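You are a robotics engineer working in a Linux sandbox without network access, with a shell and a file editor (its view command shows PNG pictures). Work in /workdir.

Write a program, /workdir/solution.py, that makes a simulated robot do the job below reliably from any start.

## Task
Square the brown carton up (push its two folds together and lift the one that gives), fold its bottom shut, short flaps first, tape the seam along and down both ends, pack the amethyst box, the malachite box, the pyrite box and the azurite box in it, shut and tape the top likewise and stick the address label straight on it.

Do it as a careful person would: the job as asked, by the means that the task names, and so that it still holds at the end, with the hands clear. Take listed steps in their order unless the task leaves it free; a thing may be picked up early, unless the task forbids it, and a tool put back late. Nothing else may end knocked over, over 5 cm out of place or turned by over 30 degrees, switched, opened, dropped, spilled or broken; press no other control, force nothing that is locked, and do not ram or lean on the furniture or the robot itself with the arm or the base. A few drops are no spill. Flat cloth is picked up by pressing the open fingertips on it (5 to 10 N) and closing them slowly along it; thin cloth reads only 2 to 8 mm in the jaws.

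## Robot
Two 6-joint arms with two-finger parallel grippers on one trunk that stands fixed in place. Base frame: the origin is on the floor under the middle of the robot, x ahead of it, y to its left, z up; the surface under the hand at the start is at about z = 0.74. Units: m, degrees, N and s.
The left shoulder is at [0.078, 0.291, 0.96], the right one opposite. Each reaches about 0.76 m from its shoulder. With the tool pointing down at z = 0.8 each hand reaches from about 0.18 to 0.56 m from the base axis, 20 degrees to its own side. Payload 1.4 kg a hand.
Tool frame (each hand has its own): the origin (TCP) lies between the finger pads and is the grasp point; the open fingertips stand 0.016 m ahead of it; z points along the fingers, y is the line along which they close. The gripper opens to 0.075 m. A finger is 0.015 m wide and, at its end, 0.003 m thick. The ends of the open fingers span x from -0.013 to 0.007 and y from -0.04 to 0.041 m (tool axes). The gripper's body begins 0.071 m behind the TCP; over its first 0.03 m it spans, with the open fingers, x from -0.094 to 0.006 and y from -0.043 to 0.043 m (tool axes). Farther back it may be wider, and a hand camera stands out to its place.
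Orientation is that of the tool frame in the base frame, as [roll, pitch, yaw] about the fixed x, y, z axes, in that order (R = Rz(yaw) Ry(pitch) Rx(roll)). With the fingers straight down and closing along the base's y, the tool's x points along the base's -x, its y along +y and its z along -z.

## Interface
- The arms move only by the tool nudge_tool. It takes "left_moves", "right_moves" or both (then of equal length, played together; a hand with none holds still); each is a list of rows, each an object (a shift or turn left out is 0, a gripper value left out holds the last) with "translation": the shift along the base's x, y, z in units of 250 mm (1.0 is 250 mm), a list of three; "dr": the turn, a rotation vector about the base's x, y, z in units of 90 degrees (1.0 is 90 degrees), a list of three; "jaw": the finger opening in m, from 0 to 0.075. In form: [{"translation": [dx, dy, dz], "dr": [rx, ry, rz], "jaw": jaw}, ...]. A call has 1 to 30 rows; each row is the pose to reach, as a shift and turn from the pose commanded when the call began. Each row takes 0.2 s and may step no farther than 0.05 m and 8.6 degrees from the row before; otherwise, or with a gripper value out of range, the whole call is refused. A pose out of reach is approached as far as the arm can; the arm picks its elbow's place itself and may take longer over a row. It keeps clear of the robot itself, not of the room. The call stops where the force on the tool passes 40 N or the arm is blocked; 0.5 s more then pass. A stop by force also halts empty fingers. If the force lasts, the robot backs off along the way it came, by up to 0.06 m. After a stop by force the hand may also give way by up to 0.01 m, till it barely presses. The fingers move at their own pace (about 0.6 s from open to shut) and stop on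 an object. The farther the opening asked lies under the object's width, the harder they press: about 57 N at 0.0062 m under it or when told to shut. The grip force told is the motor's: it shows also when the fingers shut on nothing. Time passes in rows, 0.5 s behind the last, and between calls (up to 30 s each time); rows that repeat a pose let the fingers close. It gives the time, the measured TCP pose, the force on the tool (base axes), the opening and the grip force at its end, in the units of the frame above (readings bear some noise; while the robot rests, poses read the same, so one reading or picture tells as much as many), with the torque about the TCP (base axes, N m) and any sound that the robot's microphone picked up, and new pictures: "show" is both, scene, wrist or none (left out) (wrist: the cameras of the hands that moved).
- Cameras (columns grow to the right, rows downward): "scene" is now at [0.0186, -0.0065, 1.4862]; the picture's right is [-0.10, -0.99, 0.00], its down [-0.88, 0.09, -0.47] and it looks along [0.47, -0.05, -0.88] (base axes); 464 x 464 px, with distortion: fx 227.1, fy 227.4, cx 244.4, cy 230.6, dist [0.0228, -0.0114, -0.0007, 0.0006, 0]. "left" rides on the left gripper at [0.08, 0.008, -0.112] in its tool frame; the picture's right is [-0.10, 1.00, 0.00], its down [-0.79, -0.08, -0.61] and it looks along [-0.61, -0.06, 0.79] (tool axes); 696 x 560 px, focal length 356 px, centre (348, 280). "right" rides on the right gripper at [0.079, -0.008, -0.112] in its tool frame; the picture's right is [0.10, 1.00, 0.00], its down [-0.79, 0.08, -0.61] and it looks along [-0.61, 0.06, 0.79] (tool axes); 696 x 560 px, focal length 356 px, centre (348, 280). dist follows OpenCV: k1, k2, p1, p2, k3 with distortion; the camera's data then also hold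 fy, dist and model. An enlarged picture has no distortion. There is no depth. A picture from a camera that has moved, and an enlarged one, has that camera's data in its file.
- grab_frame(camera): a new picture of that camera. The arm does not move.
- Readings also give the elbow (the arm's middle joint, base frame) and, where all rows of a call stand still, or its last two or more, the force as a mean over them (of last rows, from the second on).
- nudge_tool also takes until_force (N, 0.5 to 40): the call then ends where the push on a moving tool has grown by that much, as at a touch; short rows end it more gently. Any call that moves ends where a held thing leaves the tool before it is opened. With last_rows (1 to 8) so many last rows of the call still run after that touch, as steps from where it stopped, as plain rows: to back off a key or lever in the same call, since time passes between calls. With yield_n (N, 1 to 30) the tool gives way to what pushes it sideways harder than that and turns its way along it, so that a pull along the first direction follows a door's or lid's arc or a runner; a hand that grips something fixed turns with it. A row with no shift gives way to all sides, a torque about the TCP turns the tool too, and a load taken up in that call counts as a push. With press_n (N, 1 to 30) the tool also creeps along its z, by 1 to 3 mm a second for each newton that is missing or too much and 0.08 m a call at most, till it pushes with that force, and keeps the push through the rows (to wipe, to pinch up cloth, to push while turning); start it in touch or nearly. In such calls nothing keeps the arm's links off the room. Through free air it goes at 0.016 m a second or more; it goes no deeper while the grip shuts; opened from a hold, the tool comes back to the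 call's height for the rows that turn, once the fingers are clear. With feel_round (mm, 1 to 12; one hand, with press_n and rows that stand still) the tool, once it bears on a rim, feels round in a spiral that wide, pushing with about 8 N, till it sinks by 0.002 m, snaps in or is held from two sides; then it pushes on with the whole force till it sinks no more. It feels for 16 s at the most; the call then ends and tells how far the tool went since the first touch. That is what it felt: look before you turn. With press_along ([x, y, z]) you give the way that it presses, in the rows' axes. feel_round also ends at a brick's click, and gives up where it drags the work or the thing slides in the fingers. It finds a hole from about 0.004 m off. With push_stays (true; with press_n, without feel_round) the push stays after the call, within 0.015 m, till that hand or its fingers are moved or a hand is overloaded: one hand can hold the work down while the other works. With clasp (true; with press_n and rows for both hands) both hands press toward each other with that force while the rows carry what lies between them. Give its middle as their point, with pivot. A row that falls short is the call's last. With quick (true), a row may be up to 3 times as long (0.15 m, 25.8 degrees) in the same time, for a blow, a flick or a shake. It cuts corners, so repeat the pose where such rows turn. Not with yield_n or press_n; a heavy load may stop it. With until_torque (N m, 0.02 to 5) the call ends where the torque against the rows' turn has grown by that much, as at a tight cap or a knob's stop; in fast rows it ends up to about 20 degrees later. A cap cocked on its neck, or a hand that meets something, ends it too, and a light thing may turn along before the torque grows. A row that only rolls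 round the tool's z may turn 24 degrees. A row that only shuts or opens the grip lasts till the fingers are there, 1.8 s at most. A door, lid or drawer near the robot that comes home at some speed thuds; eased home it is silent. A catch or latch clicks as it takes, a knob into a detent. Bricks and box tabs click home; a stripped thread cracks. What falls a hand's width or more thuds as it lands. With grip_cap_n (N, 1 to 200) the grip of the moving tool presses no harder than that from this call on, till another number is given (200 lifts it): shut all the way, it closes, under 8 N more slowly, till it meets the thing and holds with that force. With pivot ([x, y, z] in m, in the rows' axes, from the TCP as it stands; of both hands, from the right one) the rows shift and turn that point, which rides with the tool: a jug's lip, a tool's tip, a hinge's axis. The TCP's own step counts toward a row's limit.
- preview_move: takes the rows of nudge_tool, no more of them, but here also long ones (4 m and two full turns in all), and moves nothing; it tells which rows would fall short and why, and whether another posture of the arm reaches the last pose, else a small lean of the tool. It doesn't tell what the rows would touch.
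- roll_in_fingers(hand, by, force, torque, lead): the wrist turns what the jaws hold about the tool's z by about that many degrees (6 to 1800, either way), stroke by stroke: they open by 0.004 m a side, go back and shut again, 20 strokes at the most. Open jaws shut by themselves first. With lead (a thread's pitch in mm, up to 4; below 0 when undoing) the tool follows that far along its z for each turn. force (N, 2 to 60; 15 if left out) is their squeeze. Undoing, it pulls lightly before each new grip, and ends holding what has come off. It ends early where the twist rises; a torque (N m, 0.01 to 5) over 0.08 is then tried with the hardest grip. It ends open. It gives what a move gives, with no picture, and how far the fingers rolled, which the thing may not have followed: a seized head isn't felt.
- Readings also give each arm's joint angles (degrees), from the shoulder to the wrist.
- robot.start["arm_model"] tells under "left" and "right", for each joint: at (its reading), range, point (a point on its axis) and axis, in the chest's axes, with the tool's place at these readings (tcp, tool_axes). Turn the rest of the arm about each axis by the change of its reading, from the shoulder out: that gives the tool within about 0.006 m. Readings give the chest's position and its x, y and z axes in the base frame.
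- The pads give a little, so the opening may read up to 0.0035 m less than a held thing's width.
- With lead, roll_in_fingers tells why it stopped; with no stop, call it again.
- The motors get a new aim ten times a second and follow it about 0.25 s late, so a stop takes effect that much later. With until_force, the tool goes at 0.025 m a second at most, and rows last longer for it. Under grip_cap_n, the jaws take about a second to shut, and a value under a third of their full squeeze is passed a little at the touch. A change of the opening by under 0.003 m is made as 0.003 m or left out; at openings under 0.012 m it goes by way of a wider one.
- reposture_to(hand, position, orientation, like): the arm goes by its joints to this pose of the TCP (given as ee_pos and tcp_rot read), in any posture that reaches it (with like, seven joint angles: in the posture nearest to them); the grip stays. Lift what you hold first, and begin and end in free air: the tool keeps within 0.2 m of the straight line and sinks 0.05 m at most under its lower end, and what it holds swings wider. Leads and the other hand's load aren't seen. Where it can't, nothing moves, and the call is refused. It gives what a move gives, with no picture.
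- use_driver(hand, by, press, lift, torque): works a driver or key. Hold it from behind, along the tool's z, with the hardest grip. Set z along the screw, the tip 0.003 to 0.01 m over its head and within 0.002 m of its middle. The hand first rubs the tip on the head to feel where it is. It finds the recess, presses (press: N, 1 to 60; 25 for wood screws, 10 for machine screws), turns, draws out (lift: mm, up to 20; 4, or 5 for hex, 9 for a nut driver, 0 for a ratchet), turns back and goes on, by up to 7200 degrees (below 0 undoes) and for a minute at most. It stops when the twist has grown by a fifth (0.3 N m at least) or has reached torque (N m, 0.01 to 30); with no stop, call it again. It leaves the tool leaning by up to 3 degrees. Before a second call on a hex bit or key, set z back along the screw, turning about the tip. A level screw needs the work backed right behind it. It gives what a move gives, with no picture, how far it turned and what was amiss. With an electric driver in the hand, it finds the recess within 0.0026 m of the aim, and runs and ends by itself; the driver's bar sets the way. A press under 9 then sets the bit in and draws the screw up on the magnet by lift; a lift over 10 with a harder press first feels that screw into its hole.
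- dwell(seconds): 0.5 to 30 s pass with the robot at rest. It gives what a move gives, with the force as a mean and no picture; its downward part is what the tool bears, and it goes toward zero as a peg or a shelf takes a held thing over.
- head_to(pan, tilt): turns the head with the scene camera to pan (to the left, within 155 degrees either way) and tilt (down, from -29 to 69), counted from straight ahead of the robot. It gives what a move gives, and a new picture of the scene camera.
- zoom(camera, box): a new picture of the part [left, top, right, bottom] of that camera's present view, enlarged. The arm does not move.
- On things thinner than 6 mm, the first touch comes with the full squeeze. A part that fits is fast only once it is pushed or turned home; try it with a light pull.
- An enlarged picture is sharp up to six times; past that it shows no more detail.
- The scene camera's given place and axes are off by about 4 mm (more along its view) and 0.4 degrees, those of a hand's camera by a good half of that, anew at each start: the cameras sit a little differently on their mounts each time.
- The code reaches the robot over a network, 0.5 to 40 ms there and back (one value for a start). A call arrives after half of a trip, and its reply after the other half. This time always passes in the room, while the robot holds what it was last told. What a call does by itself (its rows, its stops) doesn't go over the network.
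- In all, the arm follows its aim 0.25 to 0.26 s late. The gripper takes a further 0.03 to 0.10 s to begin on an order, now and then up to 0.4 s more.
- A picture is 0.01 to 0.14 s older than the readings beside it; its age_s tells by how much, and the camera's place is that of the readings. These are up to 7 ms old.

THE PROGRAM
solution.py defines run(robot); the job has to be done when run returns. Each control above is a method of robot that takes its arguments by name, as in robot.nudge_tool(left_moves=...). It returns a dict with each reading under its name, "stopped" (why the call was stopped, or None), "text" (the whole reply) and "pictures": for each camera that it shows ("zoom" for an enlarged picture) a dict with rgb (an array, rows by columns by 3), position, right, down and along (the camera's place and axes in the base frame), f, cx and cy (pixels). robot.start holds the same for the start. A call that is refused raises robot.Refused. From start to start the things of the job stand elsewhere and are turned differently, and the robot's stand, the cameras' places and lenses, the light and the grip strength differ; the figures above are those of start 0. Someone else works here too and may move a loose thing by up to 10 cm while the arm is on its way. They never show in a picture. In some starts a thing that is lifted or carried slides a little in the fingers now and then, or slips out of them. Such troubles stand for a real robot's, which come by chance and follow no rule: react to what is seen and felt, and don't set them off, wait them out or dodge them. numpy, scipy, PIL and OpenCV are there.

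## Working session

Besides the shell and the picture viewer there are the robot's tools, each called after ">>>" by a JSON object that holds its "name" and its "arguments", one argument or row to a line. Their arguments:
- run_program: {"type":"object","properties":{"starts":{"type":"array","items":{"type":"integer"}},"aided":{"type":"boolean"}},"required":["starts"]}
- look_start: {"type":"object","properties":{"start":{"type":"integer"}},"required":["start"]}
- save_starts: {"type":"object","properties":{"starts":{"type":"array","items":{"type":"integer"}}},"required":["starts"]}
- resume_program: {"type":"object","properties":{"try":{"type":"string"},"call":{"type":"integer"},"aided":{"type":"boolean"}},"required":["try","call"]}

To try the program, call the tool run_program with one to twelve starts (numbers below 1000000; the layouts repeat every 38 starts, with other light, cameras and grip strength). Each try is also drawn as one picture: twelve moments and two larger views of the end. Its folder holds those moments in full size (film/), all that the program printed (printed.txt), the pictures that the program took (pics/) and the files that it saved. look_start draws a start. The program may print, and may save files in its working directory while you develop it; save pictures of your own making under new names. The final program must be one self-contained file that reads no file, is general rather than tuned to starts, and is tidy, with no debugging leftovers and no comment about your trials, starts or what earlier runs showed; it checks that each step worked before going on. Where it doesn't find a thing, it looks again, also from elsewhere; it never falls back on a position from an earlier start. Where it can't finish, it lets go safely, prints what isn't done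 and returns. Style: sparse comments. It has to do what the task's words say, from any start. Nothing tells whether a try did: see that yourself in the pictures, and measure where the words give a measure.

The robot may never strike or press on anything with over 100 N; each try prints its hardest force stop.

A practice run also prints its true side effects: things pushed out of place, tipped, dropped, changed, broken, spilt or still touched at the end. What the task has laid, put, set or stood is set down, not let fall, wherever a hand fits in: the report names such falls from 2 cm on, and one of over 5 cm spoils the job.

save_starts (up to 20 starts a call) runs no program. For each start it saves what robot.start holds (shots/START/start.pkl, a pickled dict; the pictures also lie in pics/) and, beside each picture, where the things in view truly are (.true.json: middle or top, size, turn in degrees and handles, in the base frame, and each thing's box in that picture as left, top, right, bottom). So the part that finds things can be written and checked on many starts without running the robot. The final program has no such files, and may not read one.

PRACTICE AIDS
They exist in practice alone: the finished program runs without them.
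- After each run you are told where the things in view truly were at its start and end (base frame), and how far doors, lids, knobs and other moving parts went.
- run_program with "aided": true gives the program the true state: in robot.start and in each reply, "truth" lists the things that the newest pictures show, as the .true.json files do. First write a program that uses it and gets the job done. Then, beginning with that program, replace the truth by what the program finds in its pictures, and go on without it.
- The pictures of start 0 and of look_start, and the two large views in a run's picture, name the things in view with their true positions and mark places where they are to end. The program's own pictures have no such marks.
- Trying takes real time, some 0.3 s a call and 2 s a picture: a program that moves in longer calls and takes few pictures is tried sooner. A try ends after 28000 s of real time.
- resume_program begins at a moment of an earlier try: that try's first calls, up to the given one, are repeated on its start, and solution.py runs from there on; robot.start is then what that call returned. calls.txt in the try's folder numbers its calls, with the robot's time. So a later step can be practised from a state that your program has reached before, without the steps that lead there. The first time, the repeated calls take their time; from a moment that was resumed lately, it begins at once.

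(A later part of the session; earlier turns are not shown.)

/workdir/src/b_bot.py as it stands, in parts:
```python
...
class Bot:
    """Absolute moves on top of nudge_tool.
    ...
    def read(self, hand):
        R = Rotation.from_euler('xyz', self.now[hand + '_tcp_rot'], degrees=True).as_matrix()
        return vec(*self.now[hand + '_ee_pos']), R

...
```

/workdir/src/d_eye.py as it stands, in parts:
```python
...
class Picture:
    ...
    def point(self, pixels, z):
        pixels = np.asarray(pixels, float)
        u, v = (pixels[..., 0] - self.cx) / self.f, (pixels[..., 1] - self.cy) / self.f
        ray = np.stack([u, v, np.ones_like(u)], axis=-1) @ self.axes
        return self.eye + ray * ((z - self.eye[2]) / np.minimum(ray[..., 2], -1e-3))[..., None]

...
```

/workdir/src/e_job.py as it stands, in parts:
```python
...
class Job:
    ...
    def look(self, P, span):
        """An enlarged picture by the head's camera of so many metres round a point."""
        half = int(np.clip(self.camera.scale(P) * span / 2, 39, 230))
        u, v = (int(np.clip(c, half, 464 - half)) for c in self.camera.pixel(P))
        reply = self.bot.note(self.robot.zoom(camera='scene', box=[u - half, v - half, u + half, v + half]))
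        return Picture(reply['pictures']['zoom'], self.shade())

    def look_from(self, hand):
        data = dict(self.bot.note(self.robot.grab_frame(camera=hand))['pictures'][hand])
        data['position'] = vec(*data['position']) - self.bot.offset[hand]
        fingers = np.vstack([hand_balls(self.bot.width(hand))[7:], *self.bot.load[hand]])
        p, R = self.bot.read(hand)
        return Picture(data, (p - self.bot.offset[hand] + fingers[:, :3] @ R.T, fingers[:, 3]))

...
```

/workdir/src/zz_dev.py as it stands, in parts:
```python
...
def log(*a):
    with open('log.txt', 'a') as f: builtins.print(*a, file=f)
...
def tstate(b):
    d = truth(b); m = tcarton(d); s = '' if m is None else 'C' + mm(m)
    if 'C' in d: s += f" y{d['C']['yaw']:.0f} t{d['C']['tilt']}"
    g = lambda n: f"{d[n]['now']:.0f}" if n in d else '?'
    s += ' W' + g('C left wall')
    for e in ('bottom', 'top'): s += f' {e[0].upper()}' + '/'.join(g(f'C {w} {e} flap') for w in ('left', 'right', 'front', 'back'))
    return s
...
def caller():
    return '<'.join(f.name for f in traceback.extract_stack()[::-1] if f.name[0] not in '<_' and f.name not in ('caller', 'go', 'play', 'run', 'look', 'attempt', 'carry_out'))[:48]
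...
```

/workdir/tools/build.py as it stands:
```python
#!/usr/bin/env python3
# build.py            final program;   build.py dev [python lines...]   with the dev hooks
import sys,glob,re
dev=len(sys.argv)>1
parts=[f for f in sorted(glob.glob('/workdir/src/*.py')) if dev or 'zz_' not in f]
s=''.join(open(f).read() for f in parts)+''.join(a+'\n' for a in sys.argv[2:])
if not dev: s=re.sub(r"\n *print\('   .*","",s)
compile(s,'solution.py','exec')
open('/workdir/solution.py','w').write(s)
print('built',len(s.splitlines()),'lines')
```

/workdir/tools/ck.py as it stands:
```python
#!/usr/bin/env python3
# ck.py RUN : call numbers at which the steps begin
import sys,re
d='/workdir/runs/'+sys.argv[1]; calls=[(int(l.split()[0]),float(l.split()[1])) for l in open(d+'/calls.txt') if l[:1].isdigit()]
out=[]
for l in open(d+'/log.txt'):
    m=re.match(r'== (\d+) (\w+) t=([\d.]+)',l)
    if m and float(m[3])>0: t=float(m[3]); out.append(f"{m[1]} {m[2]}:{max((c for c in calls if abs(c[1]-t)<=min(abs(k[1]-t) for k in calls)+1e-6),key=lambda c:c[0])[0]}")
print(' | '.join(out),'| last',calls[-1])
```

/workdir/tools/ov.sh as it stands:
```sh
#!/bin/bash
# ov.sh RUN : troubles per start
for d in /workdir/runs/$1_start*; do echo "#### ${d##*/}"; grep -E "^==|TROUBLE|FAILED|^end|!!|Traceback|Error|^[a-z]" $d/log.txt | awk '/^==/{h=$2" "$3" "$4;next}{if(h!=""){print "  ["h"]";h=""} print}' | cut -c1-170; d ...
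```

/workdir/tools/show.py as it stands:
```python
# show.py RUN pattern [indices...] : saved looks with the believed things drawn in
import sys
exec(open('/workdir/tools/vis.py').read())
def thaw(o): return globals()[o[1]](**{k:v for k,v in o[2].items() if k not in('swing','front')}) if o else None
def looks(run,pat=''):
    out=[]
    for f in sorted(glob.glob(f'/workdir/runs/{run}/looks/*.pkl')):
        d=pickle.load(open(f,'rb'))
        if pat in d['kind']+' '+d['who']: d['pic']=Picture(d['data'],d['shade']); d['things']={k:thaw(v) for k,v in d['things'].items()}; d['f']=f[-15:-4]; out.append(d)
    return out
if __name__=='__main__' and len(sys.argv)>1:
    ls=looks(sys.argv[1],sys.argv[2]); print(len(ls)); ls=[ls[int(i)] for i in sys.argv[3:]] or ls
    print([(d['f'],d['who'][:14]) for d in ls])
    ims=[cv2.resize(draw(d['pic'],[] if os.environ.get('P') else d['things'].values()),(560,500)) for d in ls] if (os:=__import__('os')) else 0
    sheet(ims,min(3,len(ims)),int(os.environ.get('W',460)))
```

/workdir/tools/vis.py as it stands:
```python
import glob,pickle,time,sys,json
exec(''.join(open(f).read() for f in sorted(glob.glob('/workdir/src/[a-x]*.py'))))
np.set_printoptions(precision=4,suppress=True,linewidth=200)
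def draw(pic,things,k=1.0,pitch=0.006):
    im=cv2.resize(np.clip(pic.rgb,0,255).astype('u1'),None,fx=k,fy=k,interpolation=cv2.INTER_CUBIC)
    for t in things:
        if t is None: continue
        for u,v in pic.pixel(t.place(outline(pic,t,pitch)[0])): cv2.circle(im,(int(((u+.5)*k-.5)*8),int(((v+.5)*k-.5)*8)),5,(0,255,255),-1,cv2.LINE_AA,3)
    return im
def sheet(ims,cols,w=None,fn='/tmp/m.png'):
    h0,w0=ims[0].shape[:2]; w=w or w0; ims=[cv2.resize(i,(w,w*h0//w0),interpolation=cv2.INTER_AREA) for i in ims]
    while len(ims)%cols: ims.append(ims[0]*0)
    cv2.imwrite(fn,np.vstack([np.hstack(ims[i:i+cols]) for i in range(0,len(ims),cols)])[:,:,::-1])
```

>>> {"name": "run_program", "arguments": {
  "starts": [100,102,120,126,143],
  "aided": true
}}

```text
start 100: the program ran to its end; ended at 504 s after 264 calls; force stops 0; side effects: none; picture: runs/111_start100/film.png
truly, at the start (base frame, m): brown carton middle [0.407, -0.127, 0.742], turned -84.0 degrees; amethyst box middle [0.248, 0.316, 0.757], turned -72.0 degrees; brown carton inside top [0.366, -0.131, 0.813], turned -84.0 degrees; malachite box middle [0.256, 0.211, 0.757], turned 106.0 degrees; pyrite box middle [0.358, 0.106, 0.757], turned 151.0 degrees; azurite box middle [0.251, 0.088, 0.757], turned 54.0 degrees; address label middle [0.516, 0.072, 0.815], turned -72.0 degrees; brown carton left bottom flap middle [0.324, -0.1, 0.748], turned to 0.0 degrees (shut 90.0, open 0.0); brown carton front bottom flap middle [0.324, -0.136, 0.742], turned to 0.0 degrees (shut 90.0, open 0.0); brown carton left wall middle [0.404, -0.092, 0.748], turned to 2.0 degrees (shut 90.0, open 0.0); label feeder middle [0.54, 0.08, 0.777], turned -72.0 degrees; brown carton back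 bottom flap middle [0.339, -0.275, 0.751], turned to 0.0 degrees (shut 90.0, open 0.0); brown carton left top flap middle [0.483, -0.083, 0.748], turned to 0.0 degrees (shut 90.0, open 0.0); brown carton front top flap middle [0.491, -0.118, 0.742], turned to 0.0 degrees (shut 90.0, open 0.0); brown carton back wall middle [0.423, -0.266, 0.751], turned to 178.0 degrees (shut 90.0, open 0.0); brown carton back top flap middle [0.506, -0.257, 0.751], turned to 0.0 degrees (shut 90.0, open 0.0)
truly, at the end (base frame, m): brown carton middle [0.396, -0.128, 0.742], turned -90.0 degrees; amethyst box middle [0.248, 0.316, 0.757], turned -72.0 degrees; brown carton inside top [0.354, -0.128, 0.813], turned -90.0 degrees; malachite box middle [0.256, 0.211, 0.757], turned 106.0 degrees; pyrite box middle [0.48, 0.215, 0.757], turned 178.0 degrees; azurite box middle [0.367, 0.215, 0.757], turned -2.0 degrees; address label middle [0.516, 0.072, 0.815], turned -72.0 degrees; red tape gun middle [0.375, -0.514, 0.769], turned 43.0 degrees; brown carton right bottom flap middle [0.316, -0.244, 0.813], turned to -0.0 degrees (shut 90.0, open 0.0); brown carton right wall middle [0.396, -0.244, 0.813], turned to 82.4 degrees (shut 90.0, open 0.0); brown carton back bottom flap middle [0.312, -0.147, 0.883], turned to 1.5 degrees (shut 90.0, open 0.0); brown carton back wall middle [0.396, -0.146, 0.884], turned to 97.6 degrees (shut 90.0, open 0.0); brown carton right top flap middle [0.476, -0.244, 0.813], turned to -0.0 degrees (shut 90.0, open 0.0); brown carton front bottom flap middle [0.312, -0.128, 0.742], turned to 1.1 degrees (shut 90.0, open 0.0)
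truly, parts that move: brown carton left bottom flap turns from 90 (shut) to 0 (open) degrees: 0 at the start, 0 to 0 on the way, 0 at the end; brown carton front bottom flap turns from 90 (shut) to 0 (open) degrees: 0 at the start, 0 to 1.2 on the way, 1.1 at the end; brown carton left wall turns from 90 (shut) to 0 (open) degrees: 2 at the start, 2 to 135 on the way, 82.4 at the end; brown carton back bottom flap turns from 90 (shut) to 0 (open) degrees: 0 at the start, 0 to 3.8 on the way, 1.5 at the end; brown carton left top flap turns from 90 (shut) to 0 (open) degrees: 0 at the start, 0 to 2.7 on the way, 0.4 at the end; brown carton front top flap turns from 90 (shut) to 0 (open) degrees: 0 at the start, 0 to 0 on the way, 0 at the end; brown carton back wall turns from 90 (shut) to 0 (open) degrees: 178 at the start, 45 to 178 on the way, 97.6 at the end; brown carton back top flap turns from 90 (shut) to 0 (open) degrees: 0 at the start, 0 to 0 on the way, 0 at the end

start 102: the program ran to its end; ended at 824 s after 446 calls; force stops 0; side effects: none; picture: runs/111_start102/film.png
truly, at the start (base frame, m): brown carton middle [0.464, -0.06, 0.742], turned -118.0 degrees; amethyst box middle [0.31, 0.19, 0.757], turned 86.0 degrees; brown carton inside top [0.427, -0.041, 0.813], turned -118.0 degrees; malachite box middle [0.365, 0.312, 0.757], turned -3.0 degrees; pyrite box middle [0.436, 0.116, 0.757], turned -78.0 degrees; azurite box middle [0.462, 0.255, 0.757], turned -83.0 degrees; address label middle [0.606, 0.159, 0.815], turned -82.0 degrees; brown carton back bottom flap middle [0.325, -0.145, 0.751], turned to 0.0 degrees (shut 90.0, open 0.0); brown carton front bottom flap middle [0.39, -0.021, 0.742], turned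 to 0.0 degrees (shut 90.0, open 0.0); brown carton left bottom flap middle [0.41, 0.008, 0.748], turned to 0.0 degrees (shut 90.0, open 0.0); brown carton back wall middle [0.399, -0.184, 0.751], turned to 178.0 degrees (shut 90.0, open 0.0); brown carton left wall middle [0.48, -0.029, 0.748], turned to 2.0 degrees (shut 90.0, open 0.0); brown carton back top flap middle [0.473, -0.223, 0.751], turned to 0.0 degrees (shut 90.0, open 0.0); brown carton front top flap middle [0.538, -0.099, 0.742], turned to 0.0 degrees (shut 90.0, open 0.0); brown carton left top flap middle [0.551, -0.066, 0.748], turned to 0.0 degrees (shut 90.0, open 0.0); label feeder middle [0.632, 0.162, 0.777], turned -82.0 degrees
truly, at the end (base frame, m): brown carton middle [0.299, -0.108, 0.792], turned 122.0 degrees; amethyst box middle [0.377, -0.025, 0.764], turned -148.0 degrees; brown carton inside top [0.359, -0.071, 0.749], turned 122.0 degrees; malachite box middle [0.336, -0.107, 0.765], turned 31.0 degrees; pyrite box middle [0.403, -0.07, 0.764], turned -150.0 degrees; azurite box middle [0.31, -0.062, 0.766], turned 28.0 degrees; address label middle [0.606, 0.159, 0.815], turned -82.0 degrees; red tape gun middle [0.426, -0.486, 0.769], turned 42.0 degrees; brown carton front top flap middle [0.3, -0.107, 0.876], turned to 0.4 degrees (shut 90.0, open 0.0)
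truly, parts that move: brown carton back bottom flap turns from 90 (shut) to 0 (open) degrees: 0 at the start, -7.6 to 89.1 on the way, 89 at the end; brown carton front bottom flap turns from 90 (shut) to 0 (open) degrees: 0 at the start, -0.4 to 90.9 on the way, 90.4 at the end; brown carton left bottom flap turns from 90 (shut) to 0 (open) degrees: 0 at the start, 0 to 160.2 on the way, 90.1 at the end; brown carton back wall turns from 90 (shut) to 0 (open) degrees: 178 at the start, 45 to 178 on the way, 90.1 at the end; brown carton left wall turns from 90 (shut) to 0 (open) degrees: 2 at the start, 2 to 135 on the way, 89.9 at the end; brown carton back top flap turns from 90 (shut) to 0 (open) degrees: 0 at the start, -5.4 to 6.8 on the way, 1.4 at the end; brown carton front top flap turns from 90 (shut) to 0 (open) degrees: 0 at the start, -2.6 to 1.7 on the way, 0.4 at the end; brown carton left top flap turns from 90 (shut) to 0 (open) degrees: 0 at the start, 0 to 0 on the way, -0 at the end

start 120: the program ran to its end; ended at 855 s after 539 calls; force stops 0; side effects: none; picture: runs/111_start120/film.png
truly, at the start (base frame, m): brown carton middle [0.313, -0.12, 0.742], turned -81.0 degrees; amethyst box middle [0.19, 0.047, 0.757], turned -79.0 degrees; brown carton inside top [0.272, -0.126, 0.813], turned -81.0 degrees; malachite box middle [0.204, 0.197, 0.757], turned 155.0 degrees; pyrite box middle [0.31, 0.086, 0.757], turned 56.0 degrees; azurite box middle [0.32, 0.24, 0.757], turned 73.0 degrees; address label middle [0.469, 0.095, 0.815], turned -102.0 degrees; brown carton left wall middle [0.308, -0.085, 0.748], turned to 2.0 degrees (shut 90.0, open 0.0); brown carton left top flap middle [0.387, -0.073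, 0.748], turned to 0.0 degrees (shut 90.0, open 0.0); brown carton front top flap middle [0.396, -0.107, 0.742], turned to 0.0 degrees (shut 90.0, open 0.0); brown carton left bottom flap middle [0.229, -0.097, 0.748], turned to 0.0 degrees (shut 90.0, open 0.0); brown carton front bottom flap middle [0.23, -0.132, 0.742], turned to 0.0 degrees (shut 90.0, open 0.0); brown carton back wall middle [0.334, -0.258, 0.751], turned to 178.0 degrees (shut 90.0, open 0.0); brown carton back top flap middle [0.417, -0.246, 0.751], turned to 0.0 degrees (shut 90.0, open 0.0); brown carton back bottom flap middle [0.251, -0.271, 0.751], turned to 0.0 degrees (shut 90.0, open 0.0); label feeder middle [0.494, 0.089, 0.777], turned -102.0 degrees
truly, at the end (base frame, m): amethyst box middle [0.268, 0.366, 0.757], turned -48.0 degrees; brown carton inside top [0.18, -0.256, 0.813], turned -56.0 degrees; malachite box middle [0.204, 0.197, 0.757], turned 155.0 degrees; pyrite box middle [0.39, 0.368, 0.757], turned 133.0 degrees; azurite box middle [0.519, 0.2, 0.757], turned -48.0 degrees; address label middle [0.336, 0.145, 0.815], turned -144.0 degrees; brown carton back bottom flap middle [0.225, -0.395, 0.751], turned to 0.0 degrees (shut 90.0, open 0.0); brown carton back wall middle [0.294, -0.347, 0.751], turned to 178.0 degrees (shut 90.0, open 0.0); brown carton left bottom flap middle [0.129, -0.248, 0.748], turned to 0.0 degrees (shut 90.0, open 0.0); brown carton left wall middle [0.195, -0.203, 0.748], turned to 2.0 degrees (shut 90.0, open 0.0); brown carton back top flap middle [0.363, -0.3, 0.751], turned to 0.0 degrees (shut 90.0, open 0.0); red tape gun middle [0.437, -0.502, 0.769], turned 43.0 degrees; brown carton front top flap middle [0.284, -0.184,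 0.742], turned to 0.0 degrees (shut 90.0, open 0.0); brown carton left top flap middle [0.261, -0.158, 0.748], turned to 0.0 degrees (shut 90.0, open 0.0); label feeder middle [0.351, 0.124, 0.777], turned -144.0 degrees
truly, parts that move: brown carton left wall turns from 90 (shut) to 0 (open) degrees: 2 at the start, 2 to 2 on the way, 2 at the end; brown carton left top flap turns from 90 (shut) to 0 (open) degrees: 0 at the start, 0 to 0 on the way, 0 at the end; brown carton front top flap turns from 90 (shut) to 0 (open) degrees: 0 at the start, 0 to 0 on the way, 0 at the end; brown carton left bottom flap turns from 90 (shut) to 0 (open) degrees: 0 at the start, 0 to 0 on the way, 0 at the end; brown carton front bottom flap turns from 90 (shut) to 0 (open) degrees: 0 at the start, 0 to 0 on the way, 0 at the end; brown carton back wall turns from 90 (shut) to 0 (open) degrees: 178 at the start, 178 to 178 on the way, 178 at the end; brown carton back top flap turns from 90 (shut) to 0 (open) degrees: 0 at the start, 0 to 0 on the way, 0 at the end; brown carton back bottom flap turns from 90 (shut) to 0 (open) degrees: 0 at the start, 0 to 0 on the way, 0 at the end

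start 126: the program ran to its end; ended at 817 s after 414 calls; force stops 0; side effects: none; picture: runs/111_start126/film.png
truly, at the start (base frame, m): brown carton middle [0.352, -0.107, 0.742], turned -70.0 degrees; amethyst box middle [0.287, 0.057, 0.757], turned -172.0 degrees; brown carton inside top [0.312, -0.121, 0.813], turned -70.0 degrees; malachite box middle [0.588, 0.248, 0.757], turned 169.0 degrees; pyrite box middle [0.434, 0.142, 0.757], turned -87.0 degrees; azurite box middle [0.32, 0.168, 0.757], turned 151.0 degrees; address label middle [0.554, 0.106, 0.815], turned -81.0 degrees; brown carton left wall middle [0.34, -0.074, 0.748], turned to 2.0 degrees (shut 90.0, open 0.0); brown carton left bottom flap middle [0.265, -0.101, 0.748], turned to 0.0 degrees (shut 90.0, open 0.0); brown carton front bottom flap middle [0.273, -0.135, 0.742], turned to 0.0 degrees (shut 90.0, open 0.0); brown carton left top flap middle [0.415, -0.047, 0.748], turned to 0.0 degrees (shut 90.0, open 0.0); brown carton front top flap middle [0.431, -0.078, 0.742], turned to 0.0 degrees (shut 90.0, open 0.0); brown carton back wall middle [0.399, -0.239, 0.751], turned to 178.0 degrees (shut 90.0, open 0.0); brown carton back bottom flap middle [0.32, -0.267, 0.751], turned to 0.0 degrees (shut 90.0, open 0.0); brown carton back top flap middle [0.478, -0.21, 0.751], turned to 0.0 degrees (shut 90.0, open 0.0); label feeder middle [0.58, 0.11, 0.777], turned -81.0 degrees
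truly, at the end (base frame, m): brown carton middle [0.311, -0.151, 0.79], turned 119.0 degrees; amethyst box middle [0.351, -0.153, 0.767], turned -152.0 degrees; brown carton inside top [0.374, -0.115, 0.748], turned 119.0 degrees; malachite box middle [0.418, -0.116, 0.768], turned 30.0 degrees; pyrite box middle [0.392, -0.071, 0.77], turned 30.0 degrees; azurite box middle [0.328, -0.106, 0.77], turned -152.0 degrees; address label middle [0.554, 0.106, 0.815], turned -81.0 degrees; brown carton front top flap middle [0.312, -0.15, 0.874], turned to 0.9 degrees (shut 90.0, open 0.0); brown carton left top flap middle [0.426, -0.208, 0.87], turned to 0.0 degrees (shut 90.0, open 0.0); brown carton left wall middle [0.426, -0.208, 0.79], turned to 89.6 degrees (shut 90.0, open 0.0); red tape gun middle [0.501, -0.433, 0.769], turned 41.0 degrees; brown carton left bottom flap middle [0.408, -0.177, 0.749], turned to 95.5 degrees (shut 90.0, open 0.0); brown carton front bottom flap middle [0.342, -0.133, 0.742], turned to 90.8 degrees (shut 90.0, open 0.0)
truly, parts that move: brown carton left wall turns from 90 (shut) to 0 (open) degrees: 2 at the start, 2 to 135 on the way, 89.6 at the end; brown carton left bottom flap turns from 90 (shut) to 0 (open) degrees: 0 at the start, 0 to 165.4 on the way, 95.5 at the end; brown carton front bottom flap turns from 90 (shut) to 0 (open) degrees: 0 at the start, 0 to 91.1 on the way, 90.8 at the end; brown carton left top flap turns from 90 (shut) to 0 (open) degrees: 0 at the start, 0 to 0 on the way, 0 at the end; brown carton front top flap turns from 90 (shut) to 0 (open) degrees: 0 at the start, -0.6 to 1.2 on the way, 0.9 at the end; brown carton back wall turns from 90 (shut) to 0 (open) degrees: 178 at the start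, 45 to 178 on the way, 90.4 at the end; brown carton back bottom flap turns from 90 (shut) to 0 (open) degrees: 0 at the start, -11.7 to 91.2 on the way, 90.8 at the end; brown carton back top flap turns from 90 (shut) to 0 (open) degrees: 0 at the start, -8.1 to 3.6 on the way, -0.7 at the end

start 143: the program ran to its end; ended at 676 s after 404 calls; force stops 0; side effects: none; picture: runs/111_start143/film.png
truly, at the start (base frame, m): brown carton middle [0.348, -0.161, 0.742], turned -98.0 degrees; amethyst box middle [0.332, 0.025, 0.757], turned -64.0 degrees; brown carton inside top [0.307, -0.155, 0.813], turned -98.0 degrees; malachite box middle [0.297, 0.13, 0.757], turned -144.0 degrees; pyrite box middle [0.521, -0.126, 0.757], turned -167.0 degrees; azurite box middle [0.46, 0.181, 0.757], turned -94.0 degrees; address label middle [0.521, 0.026, 0.815], turned -74.0 degrees; brown carton back wall middle [0.328, -0.3, 0.751], turned to 178.0 degrees (shut 90.0, open 0.0); brown carton left wall middle [0.353, -0.127, 0.748], turned to 2.0 degrees (shut 90.0, open 0.0); brown carton front bottom flap middle [0.265, -0.149, 0.742], turned to 0.0 degrees (shut 90.0, open 0.0); brown carton back bottom flap middle [0.245, -0.288, 0.751], turned to 0.0 degrees (shut 90.0, open 0.0); brown carton left bottom flap middle [0.274, -0.115, 0.748], turned to 0.0 degrees (shut 90.0, open 0.0); brown carton front top flap middle [0.431, -0.174, 0.742], turned to 0.0 degrees (shut 90.0, open 0.0); brown carton back top flap middle [0.411, -0.312, 0.751], turned to 0.0 degrees (shut 90.0, open 0.0); brown carton left top flap middle [0.432, -0.138, 0.748], turned to 0.0 degrees (shut 90.0, open 0.0); label feeder middle [0.546, 0.034, 0.777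], turned -74.0 degrees
truly, at the end (base frame, m): brown carton middle [0.309, -0.162, 0.742], turned -91.0 degrees; amethyst box middle [0.341, 0.215, 0.757], turned -5.0 degrees; brown carton inside top [0.267, -0.162, 0.813], turned -91.0 degrees; malachite box middle [0.297, 0.13, 0.757], turned -144.0 degrees; pyrite box middle [0.365, 0.054, 0.757], turned -176.0 degrees; azurite box middle [0.46, 0.181, 0.757], turned -94.0 degrees; address label middle [0.521, 0.026, 0.815], turned -74.0 degrees; brown carton back bottom flap middle [0.223, -0.301, 0.751], turned to 0.0 degrees (shut 90.0, open 0.0); brown carton right wall middle [0.307, -0.337, 0.744], turned to 2.0 degrees (shut 90.0, open 0.0); brown carton back wall middle [0.307, -0.302, 0.751], turned to 178.0 degrees (shut 90.0, open 0.0); brown carton back top flap middle [0.391, -0.303, 0.751], turned to 0.0 degrees (shut 90.0, open 0.0); red tape gun middle [0.458, -0.536, 0.769], turned 17.0 degrees; brown carton front bottom flap middle [0.225, -0.161, 0.742], turned to 0.0 degrees (shut 90.0, open 0.0); brown carton left bottom flap middle [0.23, -0.126, 0.748], turned to 0.3 degrees (shut 90.0, open 0.0); brown carton left wall middle [0.31, -0.127, 0.748], turned to 2.0 degrees (shut 90.0, open 0.0)
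truly, parts that move: brown carton back wall turns from 90 (shut) to 0 (open) degrees: 178 at the start, 178 to 178 on the way, 178 at the end; brown carton left wall turns from 90 (shut) to 0 (open) degrees: 2 at the start, 2 to 2 on the way, 2 at the end; brown carton front bottom flap turns from 90 (shut) to 0 (open) degrees: 0 at the start, 0 to 0 on the way, 0 at the end; brown carton back bottom flap turns from 90 (shut) to 0 (open) degrees: 0 at the start, 0 to 0 on the way, 0 at the end; brown carton left bottom flap turns from 90 (shut) to 0 (open) degrees: 0 at the start, 0 to 0.4 on the way, 0.3 at the end; brown carton front top flap turns from 90 (shut) to 0 (open) degrees: 0 at the start, 0 to 0 on the way, 0 at the end; brown carton back top flap turns from 90 (shut) to 0 (open) degrees: 0 at the start, 0 to 0 on the way, 0 at the end; brown carton left top flap turns from 90 (shut) to 0 (open) degrees: 0 at the start, 0 to 0 on the way, 0 at the end
```

```bash
cd /workdir && bash tools/ov.sh 111 | cut -c1-140; echo; cut -c1-170 runs/111_start120/log.txt | head -60
```

```text
#### 111_start100
  [3 stand_up t=195.3]
  TROUBLE: the flap is not in the fingers
  TROUBLE: the flap is not in the fingers
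  TROUBLE: the flap is not in the fingers
  TROUBLE: the flap is not in the fingers
  TROUBLE: the flap is not in the fingers
  TROUBLE: the flap is not in the fingers
  TROUBLE: the flap is not in the fingers
  TROUBLE: the flap is not in the fingers
FAILED Trouble('gave up')
#### 111_start102
  [10 pack t=639.9]
end 823.7  y122 t91 W? B?/?/?/? T?/?/0/?
#### 111_start120
  [2 square_up t=16.7]
   !! reach travel<travel<slide_flat<come_to_folds<push_open left -4 [23. 85. 14. 51. 74. 32.]
   !! reach settle<slide_flat<come_to_folds<push_open<square left -4 [23. 85. 14. 51. 74. 32.]
   !! reach slide_flat<come_to_folds<push_open<square_up left -4 [23. 88. 14. 48. 74. 32.]
   !! reach slide_flat<come_to_folds<push_open<square_up left -4 [23. 90. 15. 55. 74. 31.]
  TROUBLE: there is no room to open the carton
   !! reach take_box<clear_boxes<come_to_folds<push_open<squ left -7 [ 35.  16. 146.  17.  90.  13.]
   !! reach settle<take_box<clear_boxes<come_to_folds<push_o left -7 [ 35.  16. 146.  17.  90.  13.]
   !! reach grip<take_box<clear_boxes<come_to_folds<push_ope left -7 [ 35.  16. 146.  17.  90.  13.]
  TROUBLE: the malachite box is not in the fingers
   !! reach draw_back<try_to<let_go_safely<recover left -2 [ 35.  15. 146.  19.  90.  13.]
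   !! reach slide_flat<come_to_folds<push_open<square_up left -22 [68. 58. 78. 25. 79. 70.]
   !! reach slide_flat<come_to_folds<push_open<square_up left -22 [68. 58. 78. 25. 79. 70.]
  TROUBLE: a move fell short: row 1 (row 1: the arm would meet the robot's body; short by 0.008 m and 1.0 degrees)
   !! reach take_box<clear_boxes<come_to_folds<push_open<squ left -5 [ 35.  16. 146.  18.  90.  13.]
   !! reach settle<take_box<clear_boxes<come_to_folds<push_o left -5 [ 35.  16. 146.  18.  90.  13.]
   !! reach grip<take_box<clear_boxes<come_to_folds<push_ope left -5 [ 35.  16. 146.  18.  90.  13.]
  TROUBLE: the malachite box is not in the fingers
   !! reach slide_flat<come_to_folds<push_open<square_up left -23 [69. 59. 76. 25. 79. 70.]
   !! reach slide_flat<come_to_folds<push_open<square_up left -23 [69. 59. 76. 25. 79. 70.]
  TROUBLE: a move fell short: row 1 (row 1: the arm would meet the robot's body; short by 0.007 m and 1.0 degrees)
   !! reach slide_flat<come_to_folds<push_open<square_up left -22 [68. 58. 77. 25. 79. 70.]
   !! reach slide_flat<come_to_folds<push_open<square_up left -22 [68. 58. 77. 25. 79. 70.]
  TROUBLE: a move fell short: row 1 (row 1: the arm would meet the robot's body; short by 0.007 m and 1.0 degrees)
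   !! reach take_box<clear_boxes<come_to_folds<push_open<squ left -7 [ 35.  16. 146.  17.  90.  12.]
   !! reach settle<take_box<clear_boxes<come_to_folds<push_o left -7 [ 35.  16. 146.  17.  90.  12.]
   !! reach grip<take_box<clear_boxes<come_to_folds<push_ope left -7 [ 35.  16. 146.  17.  90.  12.]
  TROUBLE: the malachite box is not in the fingers
   !! reach draw_back<try_to<let_go_safely<recover left -2 [ 35.  15. 146.  19.  91.  12.]
   !! reach slide_flat<come_to_folds<push_open<square_up left -24 [69. 59. 75. 26. 80. 70.]
   !! reach slide_flat<come_to_folds<push_open<square_up left -24 [69. 59. 75. 26. 80. 70.]
   !! reach slide_flat<come_to_folds<push_open<square_up left -24 [69. 59. 75. 26. 80. 70.]
  TROUBLE: a move fell short: row 1 (row 1: the arm would meet the robot's body; short by 0.007 m and 1.0 degrees)
FAILED Trouble('gave up')
#### 111_start126
  [10 pack t=630.1]
end 816.6  y119 t90 W90 B96/?/91/? T0/?/1/?
#### 111_start143
  [1 calibrate t=5.2]
  TROUBLE: the fingertips are not to be seen
  [2 square_up t=44.0]
  TROUBLE: the pyrite box cannot be reached
   !! reach slide_flat<come_to_folds<push_open<square_up left -7 [56. 55. 84. 31. 69. 56.]
   !! reach slide_flat<come_to_folds<push_open<square_up left -4 [56. 55. 83. 30. 70. 56.]
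  TROUBLE: there is no room to open the carton
  TROUBLE: not found: pyrite
  TROUBLE: not found: pyrite
  TROUBLE: not found: pyrite
  TROUBLE: not found: pyrite
  TROUBLE: not found: pyrite
  TROUBLE: not found: pyrite
FAILED Trouble('gave up')

== 0 survey t=0.0
  cam [0 -1] flat [325 -187] 8 False spot [370 -110] edge 0.15 gun [449 -497] -12
== 1 calibrate t=5.8
  offsets [3 -10 0] [-2 -1 0]
== 2 square_up t=16.7
   lies flat [449 -497] -12 
   gun 0.78 [-4 -17 9] -1
   take amethyst Grip(hand='left', turn=90, lean=-15, side=0, depth=0.014) [-5 2 -1] 0.42 [-1 0 0]
   lies flat [445 -482] 45 G[447 -490 769]y43t0
   gun 0.75 [11 -11 -4] -2
   folds [330 -230] 0 11 found [331 -229] -4 -2
   take azurite Grip(hand='left', turn=0, lean=0, side=-20, depth=0.01) [3 14 -4] 0.78 [-0 2 1]
   take pyrite Grip(hand='left', turn=180, lean=0, side=0, depth=0.014) [-12 -5 -3] 0.8 [-1 0 -2]
   take amethyst Grip(hand='left', turn=0, lean=0, side=0, depth=0.014) [4 9 -7] 0.79 [-2 -1 4]
   !! reach travel<travel<slide_flat<come_to_folds<push_open left -4 [23. 85. 14. 51. 74. 32.]
   !! reach settle<slide_flat<come_to_folds<push_open<square left -4 [23. 85. 14. 51. 74. 32.]
   !! reach slide_flat<come_to_folds<push_open<square_up left -4 [23. 88. 14. 48. 74. 32.]
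   !! reach slide_flat<come_to_folds<push_open<square_up left -4 [23. 90. 15. 55. 74. 31.]
   folds [370 -30] 0 20 found [403 -20] 4 4
   lies flat [433 -493] 45 G[435 -501 769]y43t0
   gun 0.79 [6 -13 -2] -1
   take azurite Grip(hand='left', turn=90, lean=0, side=0, depth=0.014) [-3 16 -6] 0.81 [0 0 1]
  TROUBLE: there is no room to open the carton
   lies flat [436 -493] 44 G[439 -502 769]y43t0
   gun 0.73 [14 -9 -6] -2
   take malachite Grip(hand='left', turn=0, lean=0, side=0, depth=0.014) [1 -1 -11] 0.37 [1 2 1]
   !! reach take_box<clear_boxes<come_to_folds<push_open<squ left -7 [ 35.  16. 146.  17.  90.  13.]
   !! reach settle<take_box<clear_boxes<come_to_folds<push_o left -7 [ 35.  16. 146.  17.  90.  13.]
   !! reach grip<take_box<clear_boxes<come_to_folds<push_ope left -7 [ 35.  16. 146.  17.  90.  13.]
  TROUBLE: the malachite box is not in the fingers
   !! reach draw_back<try_to<let_go_safely<recover left -2 [ 35.  15. 146.  19.  90.  13.]
   lies flat [431 -497] 46 G[433 -504 769]y44t0
   gun 0.75 [10 -9 -4] -1
   !! reach slide_flat<come_to_folds<push_open<square_up left -22 [68. 58. 78. 25. 79. 70.]
   !! reach slide_flat<come_to_folds<push_open<square_up left -22 [68. 58. 78. 25. 79. 70.]
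  TROUBLE: a move fell short: row 1 (row 1: the arm would meet the robot's body; short by 0.008 m and 1.0 degrees)
   lies flat [434 -495] 46 G[436 -504 769]y44t0
   gun 0.73 [12 -10 -6] -2
   take malachite Grip(hand='left', turn=0, lean=0, side=0, depth=0.014) [0 -0 -9] 0.42 [-2 2 3]
   !! reach take_box<clear_boxes<come_to_folds<push_open<squ left -5 [ 35.  16. 146.  18.  90.  13.]
   !! reach settle<take_box<clear_boxes<come_to_folds<push_o left -5 [ 35.  16. 146.  18.  90.  13.]
   !! reach grip<take_box<clear_boxes<come_to_folds<push_ope left -5 [ 35.  16. 146.  18.  90.  13.]
  TROUBLE: the malachite box is not in the fingers
   lies flat [432 -496] 46 G[434 -504 769]y45t0
   gun 0.68 [19 -4 -9] -3
   !! reach slide_flat<come_to_folds<push_open<square_up left -23 [69. 59. 76. 25. 79. 70.]
   !! reach slide_flat<come_to_folds<push_open<square_up left -23 [69. 59. 76. 25. 79. 70.]
  TROUBLE: a move fell short: row 1 (row 1: the arm would meet the robot's body; short by 0.007 m and 1.0 degrees)
   take azurite Grip(hand='left', turn=0, lean=0, side=0, depth=0.014) [5 9 -7] 0.75 [-1 -1 -0]
   lies flat [424 -499] 46 G[426 -507 769]y44t0
   gun 0.73 [12 -9 -6] -2
   !! reach slide_flat<come_to_folds<push_open<square_up left -22 [68. 58. 77. 25. 79. 70.]
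   !! reach slide_flat<come_to_folds<push_open<square_up left -22 [68. 58. 77. 25. 79. 70.]
  TROUBLE: a move fell short: row 1 (row 1: the arm would meet the robot's body; short by 0.007 m and 1.0 degrees)
   lies flat [432 -498] 46 G[434 -507 769]y44t0
   gun 0.74 [10 -10 -5] -2
   take malachite Grip(hand='left', turn=0, lean=0, side=0, depth=0.014) [1 -1 -11] 0.37 [1 -0 -1]
   !! reach take_box<clear_boxes<come_to_folds<push_open<squ left -7 [ 35.  16. 146.  17.  90.  12.]
   !! reach settle<take_box<clear_boxes<come_to_folds<push_o left -7 [ 35.  16. 146.  17.  90.  12.]
   !! reach grip<take_box<clear_boxes<come_to_folds<push_ope left -7 [ 35.  16. 146.  17.  90.  12.]
```

```bash
cd /workdir && grep -n "raise_up" runs/111_start100/moves.txt | head -24 | cut -c1-170; grep "stand_up" -A8 runs/111_start100/log.txt | head -14 | cut -c1-150; grep -n "raise_up" runs/109_start62/moves.txt | head -24 | cut -c1-170 | tail -9
```

```text
72:202 take_by_ends<slide<raise_up<st l[307 91 813] e[-0 0 -0] w0 r[362 -167 815] e[2 1 1] w0   C[328 -38 814] y-78 t0 W92 B0/-0/?/0 T1/-0/?/0 
74:205 take_by_ends<slide<raise_up<st l[309 73 812] e[-9 14 -12] w0 r[353 -150 810] e[2 -11 -8] w0   C[328 -38 814] y-78 t0 W92 B0/-0/0/0 T1/-0/?/? 
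75:208 slide<raise_up<stand_up l[398 -18 812] e[-1 14 -10] w0 r[394 -240 812] e[-1 -9 -6] w0   C[392 -128 816] y-91 t1 W91 B0/-0/?/0 T0/-0/0/? 
76:210 let_go<slide<raise_up<stand_up l[396 6 808] e[-2 -1 -5] w0 r[396 -267 811] e[-2 0 -2] w0   C[393 -128 814] y-91 t0 W90 B0/-0/?/0 T0/-0/?/? 
77:211 let_go<slide<raise_up<stand_up l[395 17 837] e[-3 -1 -6] w0 r[395 -277 838] e[-3 0 -5] w0   C[393 -128 814] y-91 t0 W90 B0/-0/?/0 T0/-0/?/? 
78:216 travel<travel<park<raise_up<st l[143 500 929] e[-0 -0 -2] w0 r[147 -490 929] e[-0 -0 -2] w0   C[393 -128 814] y-91 t0 W? B?/-0/0/0 T?/-0/?/? 
79:222 travel<travel<hover<raise_up<s l[263 -45 926] e[-1 -1 1] w70   C[393 -128 814] y-91 t0 W90 B0/-0/0/0 T0/?/?/0 
80:223 raise_up<stand_up l[274 -65 909] e[-3 -1 -1] w70   C[393 -128 814] y-91 t0 W90 B0/-0/0/0 T0/?/?/0 
81:224 settle<raise_up<stand_up l[279 -65 912] e[1 -1 1] w70   C[393 -128 814] y-91 t0 W90 B0/-0/0/0 T0/?/?/0 
82:226 raise_up<stand_up l[307 -103 895] e[1 0 2] w70   C[393 -128 814] y-91 t0 W90 B0/-0/0/0 T0/?/?/0 
83:230 grip<pinch<raise_up<stand_up l[309 -106 900] e[3 -3 7] w35   C[392 -129 815] y-91 t1 W90 B0/-0/1/4 T0/?/?/0 
84:232 pinch<raise_up<stand_up l[308 -105 899] e[3 -3 6] w70   C[393 -130 814] y-91 t0 W89 B0/-0/1/1 T0/?/?/0 
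85:234 pinch<raise_up<stand_up l[258 -33 920] e[4 -0 -1] w70   C[393 -130 814] y-91 t0 W89 B0/-0/1/1 T0/?/?/0 
92:257 travel<travel<hover<raise_up<s l[265 -48 927] e[1 -2 2] w70   C[393 -130 814] y-91 t0 W89 B0/-0/1/1 T0/?/?/0 
93:258 settle<hover<raise_up<stand_up l[264 -46 924] e[0 0 -1] w70   C[393 -130 814] y-91 t0 W89 B0/-0/1/1 T0/?/?/0 
94:259 raise_up<stand_up l[278 -63 908] e[-0 3 -2] w70   C[393 -130 814] y-91 t0 W89 B0/-0/1/1 T0/?/?/0 
95:260 settle<raise_up<stand_up l[279 -65 910] e[1 0 -0] w70   C[393 -130 814] y-91 t0 W89 B0/-0/1/1 T0/?/?/0 
96:262 raise_up<stand_up l[307 -105 895] e[1 0 2] w70   C[393 -130 814] y-91 t0 W89 B0/-0/1/1 T0/?/?/0 
97:266 grip<pinch<raise_up<stand_up l[308 -108 901] e[2 -4 7] w35   C[392 -131 814] y-91 t1 W88 B0/-0/1/4 T0/?/?/0 
98:268 pinch<raise_up<stand_up l[309 -107 899] e[2 -3 6] w70   C[394 -131 814] y-91 t0 W88 B0/-0/1/2 T0/?/?/0 
99:270 pinch<raise_up<stand_up l[257 -37 919] e[2 -2 -2] w70   C[394 -131 814] y-91 t0 W88 B0/-0/1/2 T0/?/?/0 
106:294 travel<travel<hover<raise_up<s l[265 -48 926] e[1 -1 1] w70   C[394 -131 814] y-91 t0 W88 B0/-0/1/2 T0/?/?/0 
107:296 raise_up<stand_up l[278 -68 909] e[0 1 -1] w70   C[394 -131 814] y-91 t0 W88 B0/-0/1/2 T0/?/?/0 
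108:298 raise_up<stand_up l[307 -108 894] e[0 -1 1] w70   C[394 -131 814] y-91 t0 W88 B0/-0/1/2 T0/?/?/0 
== 3 stand_up t=195.3
  201 see hover<take_by_ends<slide<r ly[330 -39] y11 s-3 sc0.64 err[-0 -3] C[328 -38 814] y-78 t0 W92 B0/-0/?/0 T1/-0/?/0
  211 see slide<raise_up<stand_up ly[394 -128] y-0 s0 sc0.63 err[-1 -1] C[393 -128 814] y-91 t0 W90 B0/-0/?/0 T0/-0/?/?
  222 see hover<raise_up<stand_up ly[394 -128] y-0 s0 sc0.56 err[-1 -1] C[393 -128 814] y-91 t0 W90 B0/-0/0/0 T0/?/?/0
  TROUBLE: the flap is not in the fingers
  244 see recognise<recover bo[353 -128] y-3 s3 sc0.29 err[-42 -0] C[393 -130 814] y-91 t0 W? B?/-0/1/1 T?/-0/?/?
  244 see recognise<recover bo[342 -127] y2 s-3 sc0.32 err[-53 1] C[393 -130 814] y-91 t0 W? B?/-0/1/1 T?/-0/?/?
  244 see recognise<recover ly[394 -130] y-0 s0 sc0.61 err[-1 -2] C[393 -130 814] y-91 t0 W? B?/-0/1/1 T?/-0/?/?
  258 see hover<raise_up<stand_up ly[394 -130] y-0 s0 sc0.56 err[-1 -2] C[393 -130 814] y-91 t0 W89 B0/-0/1/1 T0/?/?/0
  TROUBLE: the flap is not in the fingers
  279 see recognise<recover bo[341 -128] y2 s-3 sc0.29 err[-55 1] C[394 -131 814] y-91 t0 W? B?/-0/1/2 T?/-0/?/?
  279 see recognise<recover bo[328 -129] y7 s-11 sc0.29 err[-68 0] C[394 -131 814] y-91 t0 W? B?/-0/1/2 T?/-0/?/?
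  279 see recognise<recover ly[394 -132] y-1 s0 sc0.59 err[-2 -3] C[394 -131 814] y-91 t0 W? B?/-0/1/2 T?/-0/?/?
  294 see hover<raise_up<stand_up ly[395 -136] y0 s-3 sc0.54 err[-1 -6] C[394 -131 814] y-91 t0 W88 B0/-0/1/2 T0/?/?/0
77:199 let_go<slide<raise_up<stand_up l[406 17 809] e[-2 0 -4] w0 r[406 -256 811] e[-2 1 -3] w0   C[396 -122 814] y-88 t0 W90 B0/-0/?/? T-0/-0/0/? 
78:200 let_go<slide<raise_up<stand_up l[405 27 837] e[-3 -0 -7] w0 r[404 -267 836] e[-4 1 -7] w0   C[396 -122 814] y-88 t0 W90 B0/-0/?/? T-0/-0/?/0 
79:203 travel<travel<park<raise_up<st r[149 -485 930] e[1 -1 -1] w0   C[396 -122 814] y-88 t0 W90 B0/?/0/0 T-0/?/0/0 
80:208 travel<travel<hover<raise_up<s l[264 -40 926] e[2 1 1] w70   C[396 -134 812] y-87 t0 W80 B0/-0/0/0 T-0/?/?/0 
81:210 raise_up<stand_up l[278 -71 910] e[-0 2 -0] w70   C[396 -134 812] y-87 t0 W80 B0/-0/0/0 T-0/?/?/0 
82:212 raise_up<stand_up l[307 -108 892] e[-2 2 -1] w70   C[396 -134 812] y-87 t0 W80 B0/-0/0/0 T-0/?/?/0 
83:216 grip<raise_up<stand_up l[309 -112 898] e[1 -2 5] w34   C[396 -135 814] y-87 t1 W79 B0/-0/1/3 T-0/?/?/0 
84:220 raise_up<stand_up l[386 -104 968] e[-3 2 -10] w34   C[442 -130 846] y-85 t19 W81 B0/-0/1/0 T-0/?/?/0 
85:221 grip<raise_up<stand_up l[386 -104 968] e[-3 2 -10] w33   C[442 -130 846] y-85 t19 W81 B0/-0/1/0 T-0/?/?/0 
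```

```bash
cd /workdir && python3 tools/ck.py 111_start100; cat > /tmp/x1.py <<'EOF'
_g=Bot.grip
def _gg(self,hand,opening,rows=4,**o):
    w=_g(self,hand,opening,rows,**o)
    if 'raise_up' in caller():
        log('grip',o,w,self.now['left_grasp_force'],self.now['text'][:300])
        JOB.look(self.point('left'),0.25); JOB.look_from('left')
        for cap in (9,20,30,200):
            w=_g(self,hand,0,6,grip_cap_n=cap); log('again',cap,w,self.now['left_grasp_force'],tstate(self))
        JOB.look(self.point('left'),0.25); JOB.look_from('left')
        raise KeyError
    return w
Bot.grip=_gg
EOF
python3 tools/build.py dev "LAST=4" "$(cat /tmp/x1.py)"
```

```text
1 calibrate:4 | 2 square_up:15 | 3 stand_up:100 | last (264, 504.2)
built 2638 lines
```

>>> {"name": "resume_program", "arguments": {
  "try": "111_start100",
  "call": 100,
  "aided": true
}}

```text
start 100: the program ran to its end; ended at 236 s after 26 calls; force stops 0; side effects: swap carton back bottom is still touched; picture: runs/112_start100/film.png
truly, at the start (base frame, m): brown carton middle [0.407, -0.127, 0.742], turned -84.0 degrees; amethyst box middle [0.248, 0.316, 0.757], turned -72.0 degrees; brown carton inside top [0.366, -0.131, 0.813], turned -84.0 degrees; malachite box middle [0.256, 0.211, 0.757], turned 106.0 degrees; pyrite box middle [0.358, 0.106, 0.757], turned 151.0 degrees; azurite box middle [0.251, 0.088, 0.757], turned 54.0 degrees; address label middle [0.516, 0.072, 0.815], turned -72.0 degrees; brown carton left bottom flap middle [0.324, -0.1, 0.748], turned to 0.0 degrees (shut 90.0, open 0.0); brown carton front bottom flap middle [0.324, -0.136, 0.742], turned to 0.0 degrees (shut 90.0, open 0.0); brown carton left wall middle [0.404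, -0.092, 0.748], turned to 2.0 degrees (shut 90.0, open 0.0); label feeder middle [0.54, 0.08, 0.777], turned -72.0 degrees; brown carton back bottom flap middle [0.339, -0.275, 0.751], turned to 0.0 degrees (shut 90.0, open 0.0); brown carton left top flap middle [0.483, -0.083, 0.748], turned to 0.0 degrees (shut 90.0, open 0.0); brown carton front top flap middle [0.491, -0.118, 0.742], turned to 0.0 degrees (shut 90.0, open 0.0); brown carton back wall middle [0.423, -0.266, 0.751], turned to 178.0 degrees (shut 90.0, open 0.0); brown carton back top flap middle [0.506, -0.257, 0.751], turned to 0.0 degrees (shut 90.0, open 0.0)
truly, at the end (base frame, m): brown carton middle [0.395, -0.128, 0.747], turned -90.0 degrees; pyrite box middle [0.48, 0.215, 0.757], turned 178.0 degrees; azurite box middle [0.367, 0.215, 0.757], turned -2.0 degrees; address label middle [0.516, 0.072, 0.815], turned -72.0 degrees; brown carton back bottom flap middle [0.311, -0.124, 0.889], turned to 3.0 degrees (shut 90.0, open 0.0); brown carton back wall middle [0.395, -0.124, 0.891], turned to 91.3 degrees (shut 90.0, open 0.0); brown carton left bottom flap middle [0.315, -0.02, 0.814], turned to 0.0 degrees (shut 90.0, open 0.0); brown carton left wall middle [0.395, -0.02, 0.814], turned to 88.7 degrees (shut 90.0, open 0.0); brown carton front bottom flap middle [0.311, -0.128, 0.747], turned to 0.8 degrees (shut 90.0, open 0.0); brown carton right bottom flap middle [0.315, -0.233, 0.824], turned to -0.0 degrees (shut 90.0, open 0.0); brown carton back top flap middle [0.478, -0.124, 0.891], turned to 0.0 degrees (shut 90.0, open 0.0); brown carton right wall middle [0.395, -0.233, 0.824], turned to 88.7 degrees (shut 90.0, open 0.0); brown carton left top flap middle [0.475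, -0.02, 0.814], turned to 0.8 degrees (shut 90.0, open 0.0); brown carton right top flap middle [0.475, -0.233, 0.824], turned to -0.0 degrees (shut 90.0, open 0.0); label feeder middle [0.54, 0.08, 0.777], turned -72.0 degrees; red tape gun middle [0.375, -0.514, 0.769], turned 43.0 degrees
truly, parts that move: brown carton left bottom flap turns from 90 (shut) to 0 (open) degrees: 0 at the start, 0 to 0 on the way, 0 at the end; brown carton front bottom flap turns from 90 (shut) to 0 (open) degrees: 0 at the start, 0 to 0.8 on the way, 0.8 at the end; brown carton left wall turns from 90 (shut) to 0 (open) degrees: 2 at the start, 2 to 135 on the way, 88.7 at the end; brown carton back bottom flap turns from 90 (shut) to 0 (open) degrees: 0 at the start, 0 to 3.7 on the way, 3 at the end; brown carton left top flap turns from 90 (shut) to 0 (open) degrees: 0 at the start, 0 to 2.7 on the way, 0.8 at the end; brown carton front top flap turns from 90 (shut) to 0 (open) degrees: 0 at the start, 0 to 0 on the way, 0 at the end; brown carton back wall turns from 90 (shut) to 0 (open) degrees: 178 at the start, 45 to 178 on the way, 91.3 at the end; brown carton back top flap turns from 90 (shut) to 0 (open) degrees: 0 at the start, 0 to 0 on the way, 0 at the end
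```

```bash
cd /workdir && grep -E "^grip|^again" -A1 runs/112_start100/log.txt | cut -c1-200; cat > /tmp/t4.py <<'EOF'
import sys; sys.argv=sys.argv[:1]
exec(open('/workdir/tools/show.py').read())
ls=looks('112_start100','pinch')[:2]
sheet([cv2.resize(draw(d['pic'],[]),(600,520)) for d in ls],2,600)
EOF
python3 /tmp/t4.py
```

```text
grip {'grip_cap_n': 9} 0.0351 8.1 t: 228.4
left_ee_pos: [0.3026, -0.103, 0.9025]
--
again 9 0.0351 7.7 C[392 -128 814] y-91 t1 W91 B0/-0/1/4 T1/?/?/0
again 20 0.0345 16.2 C[394 -127 816] y-91 t1 W91 B0/-0/1/4 T1/?/?/0
again 30 0.0342 26.9 C[394 -126 818] y-90 t2 W90 B0/-0/1/3 T1/?/?/0
again 200 0.0339 53.2 C[395 -126 819] y-90 t3 W89 B0/-0/1/3 T1/?/?/0
FAILED Traceback (most recent call last):
```

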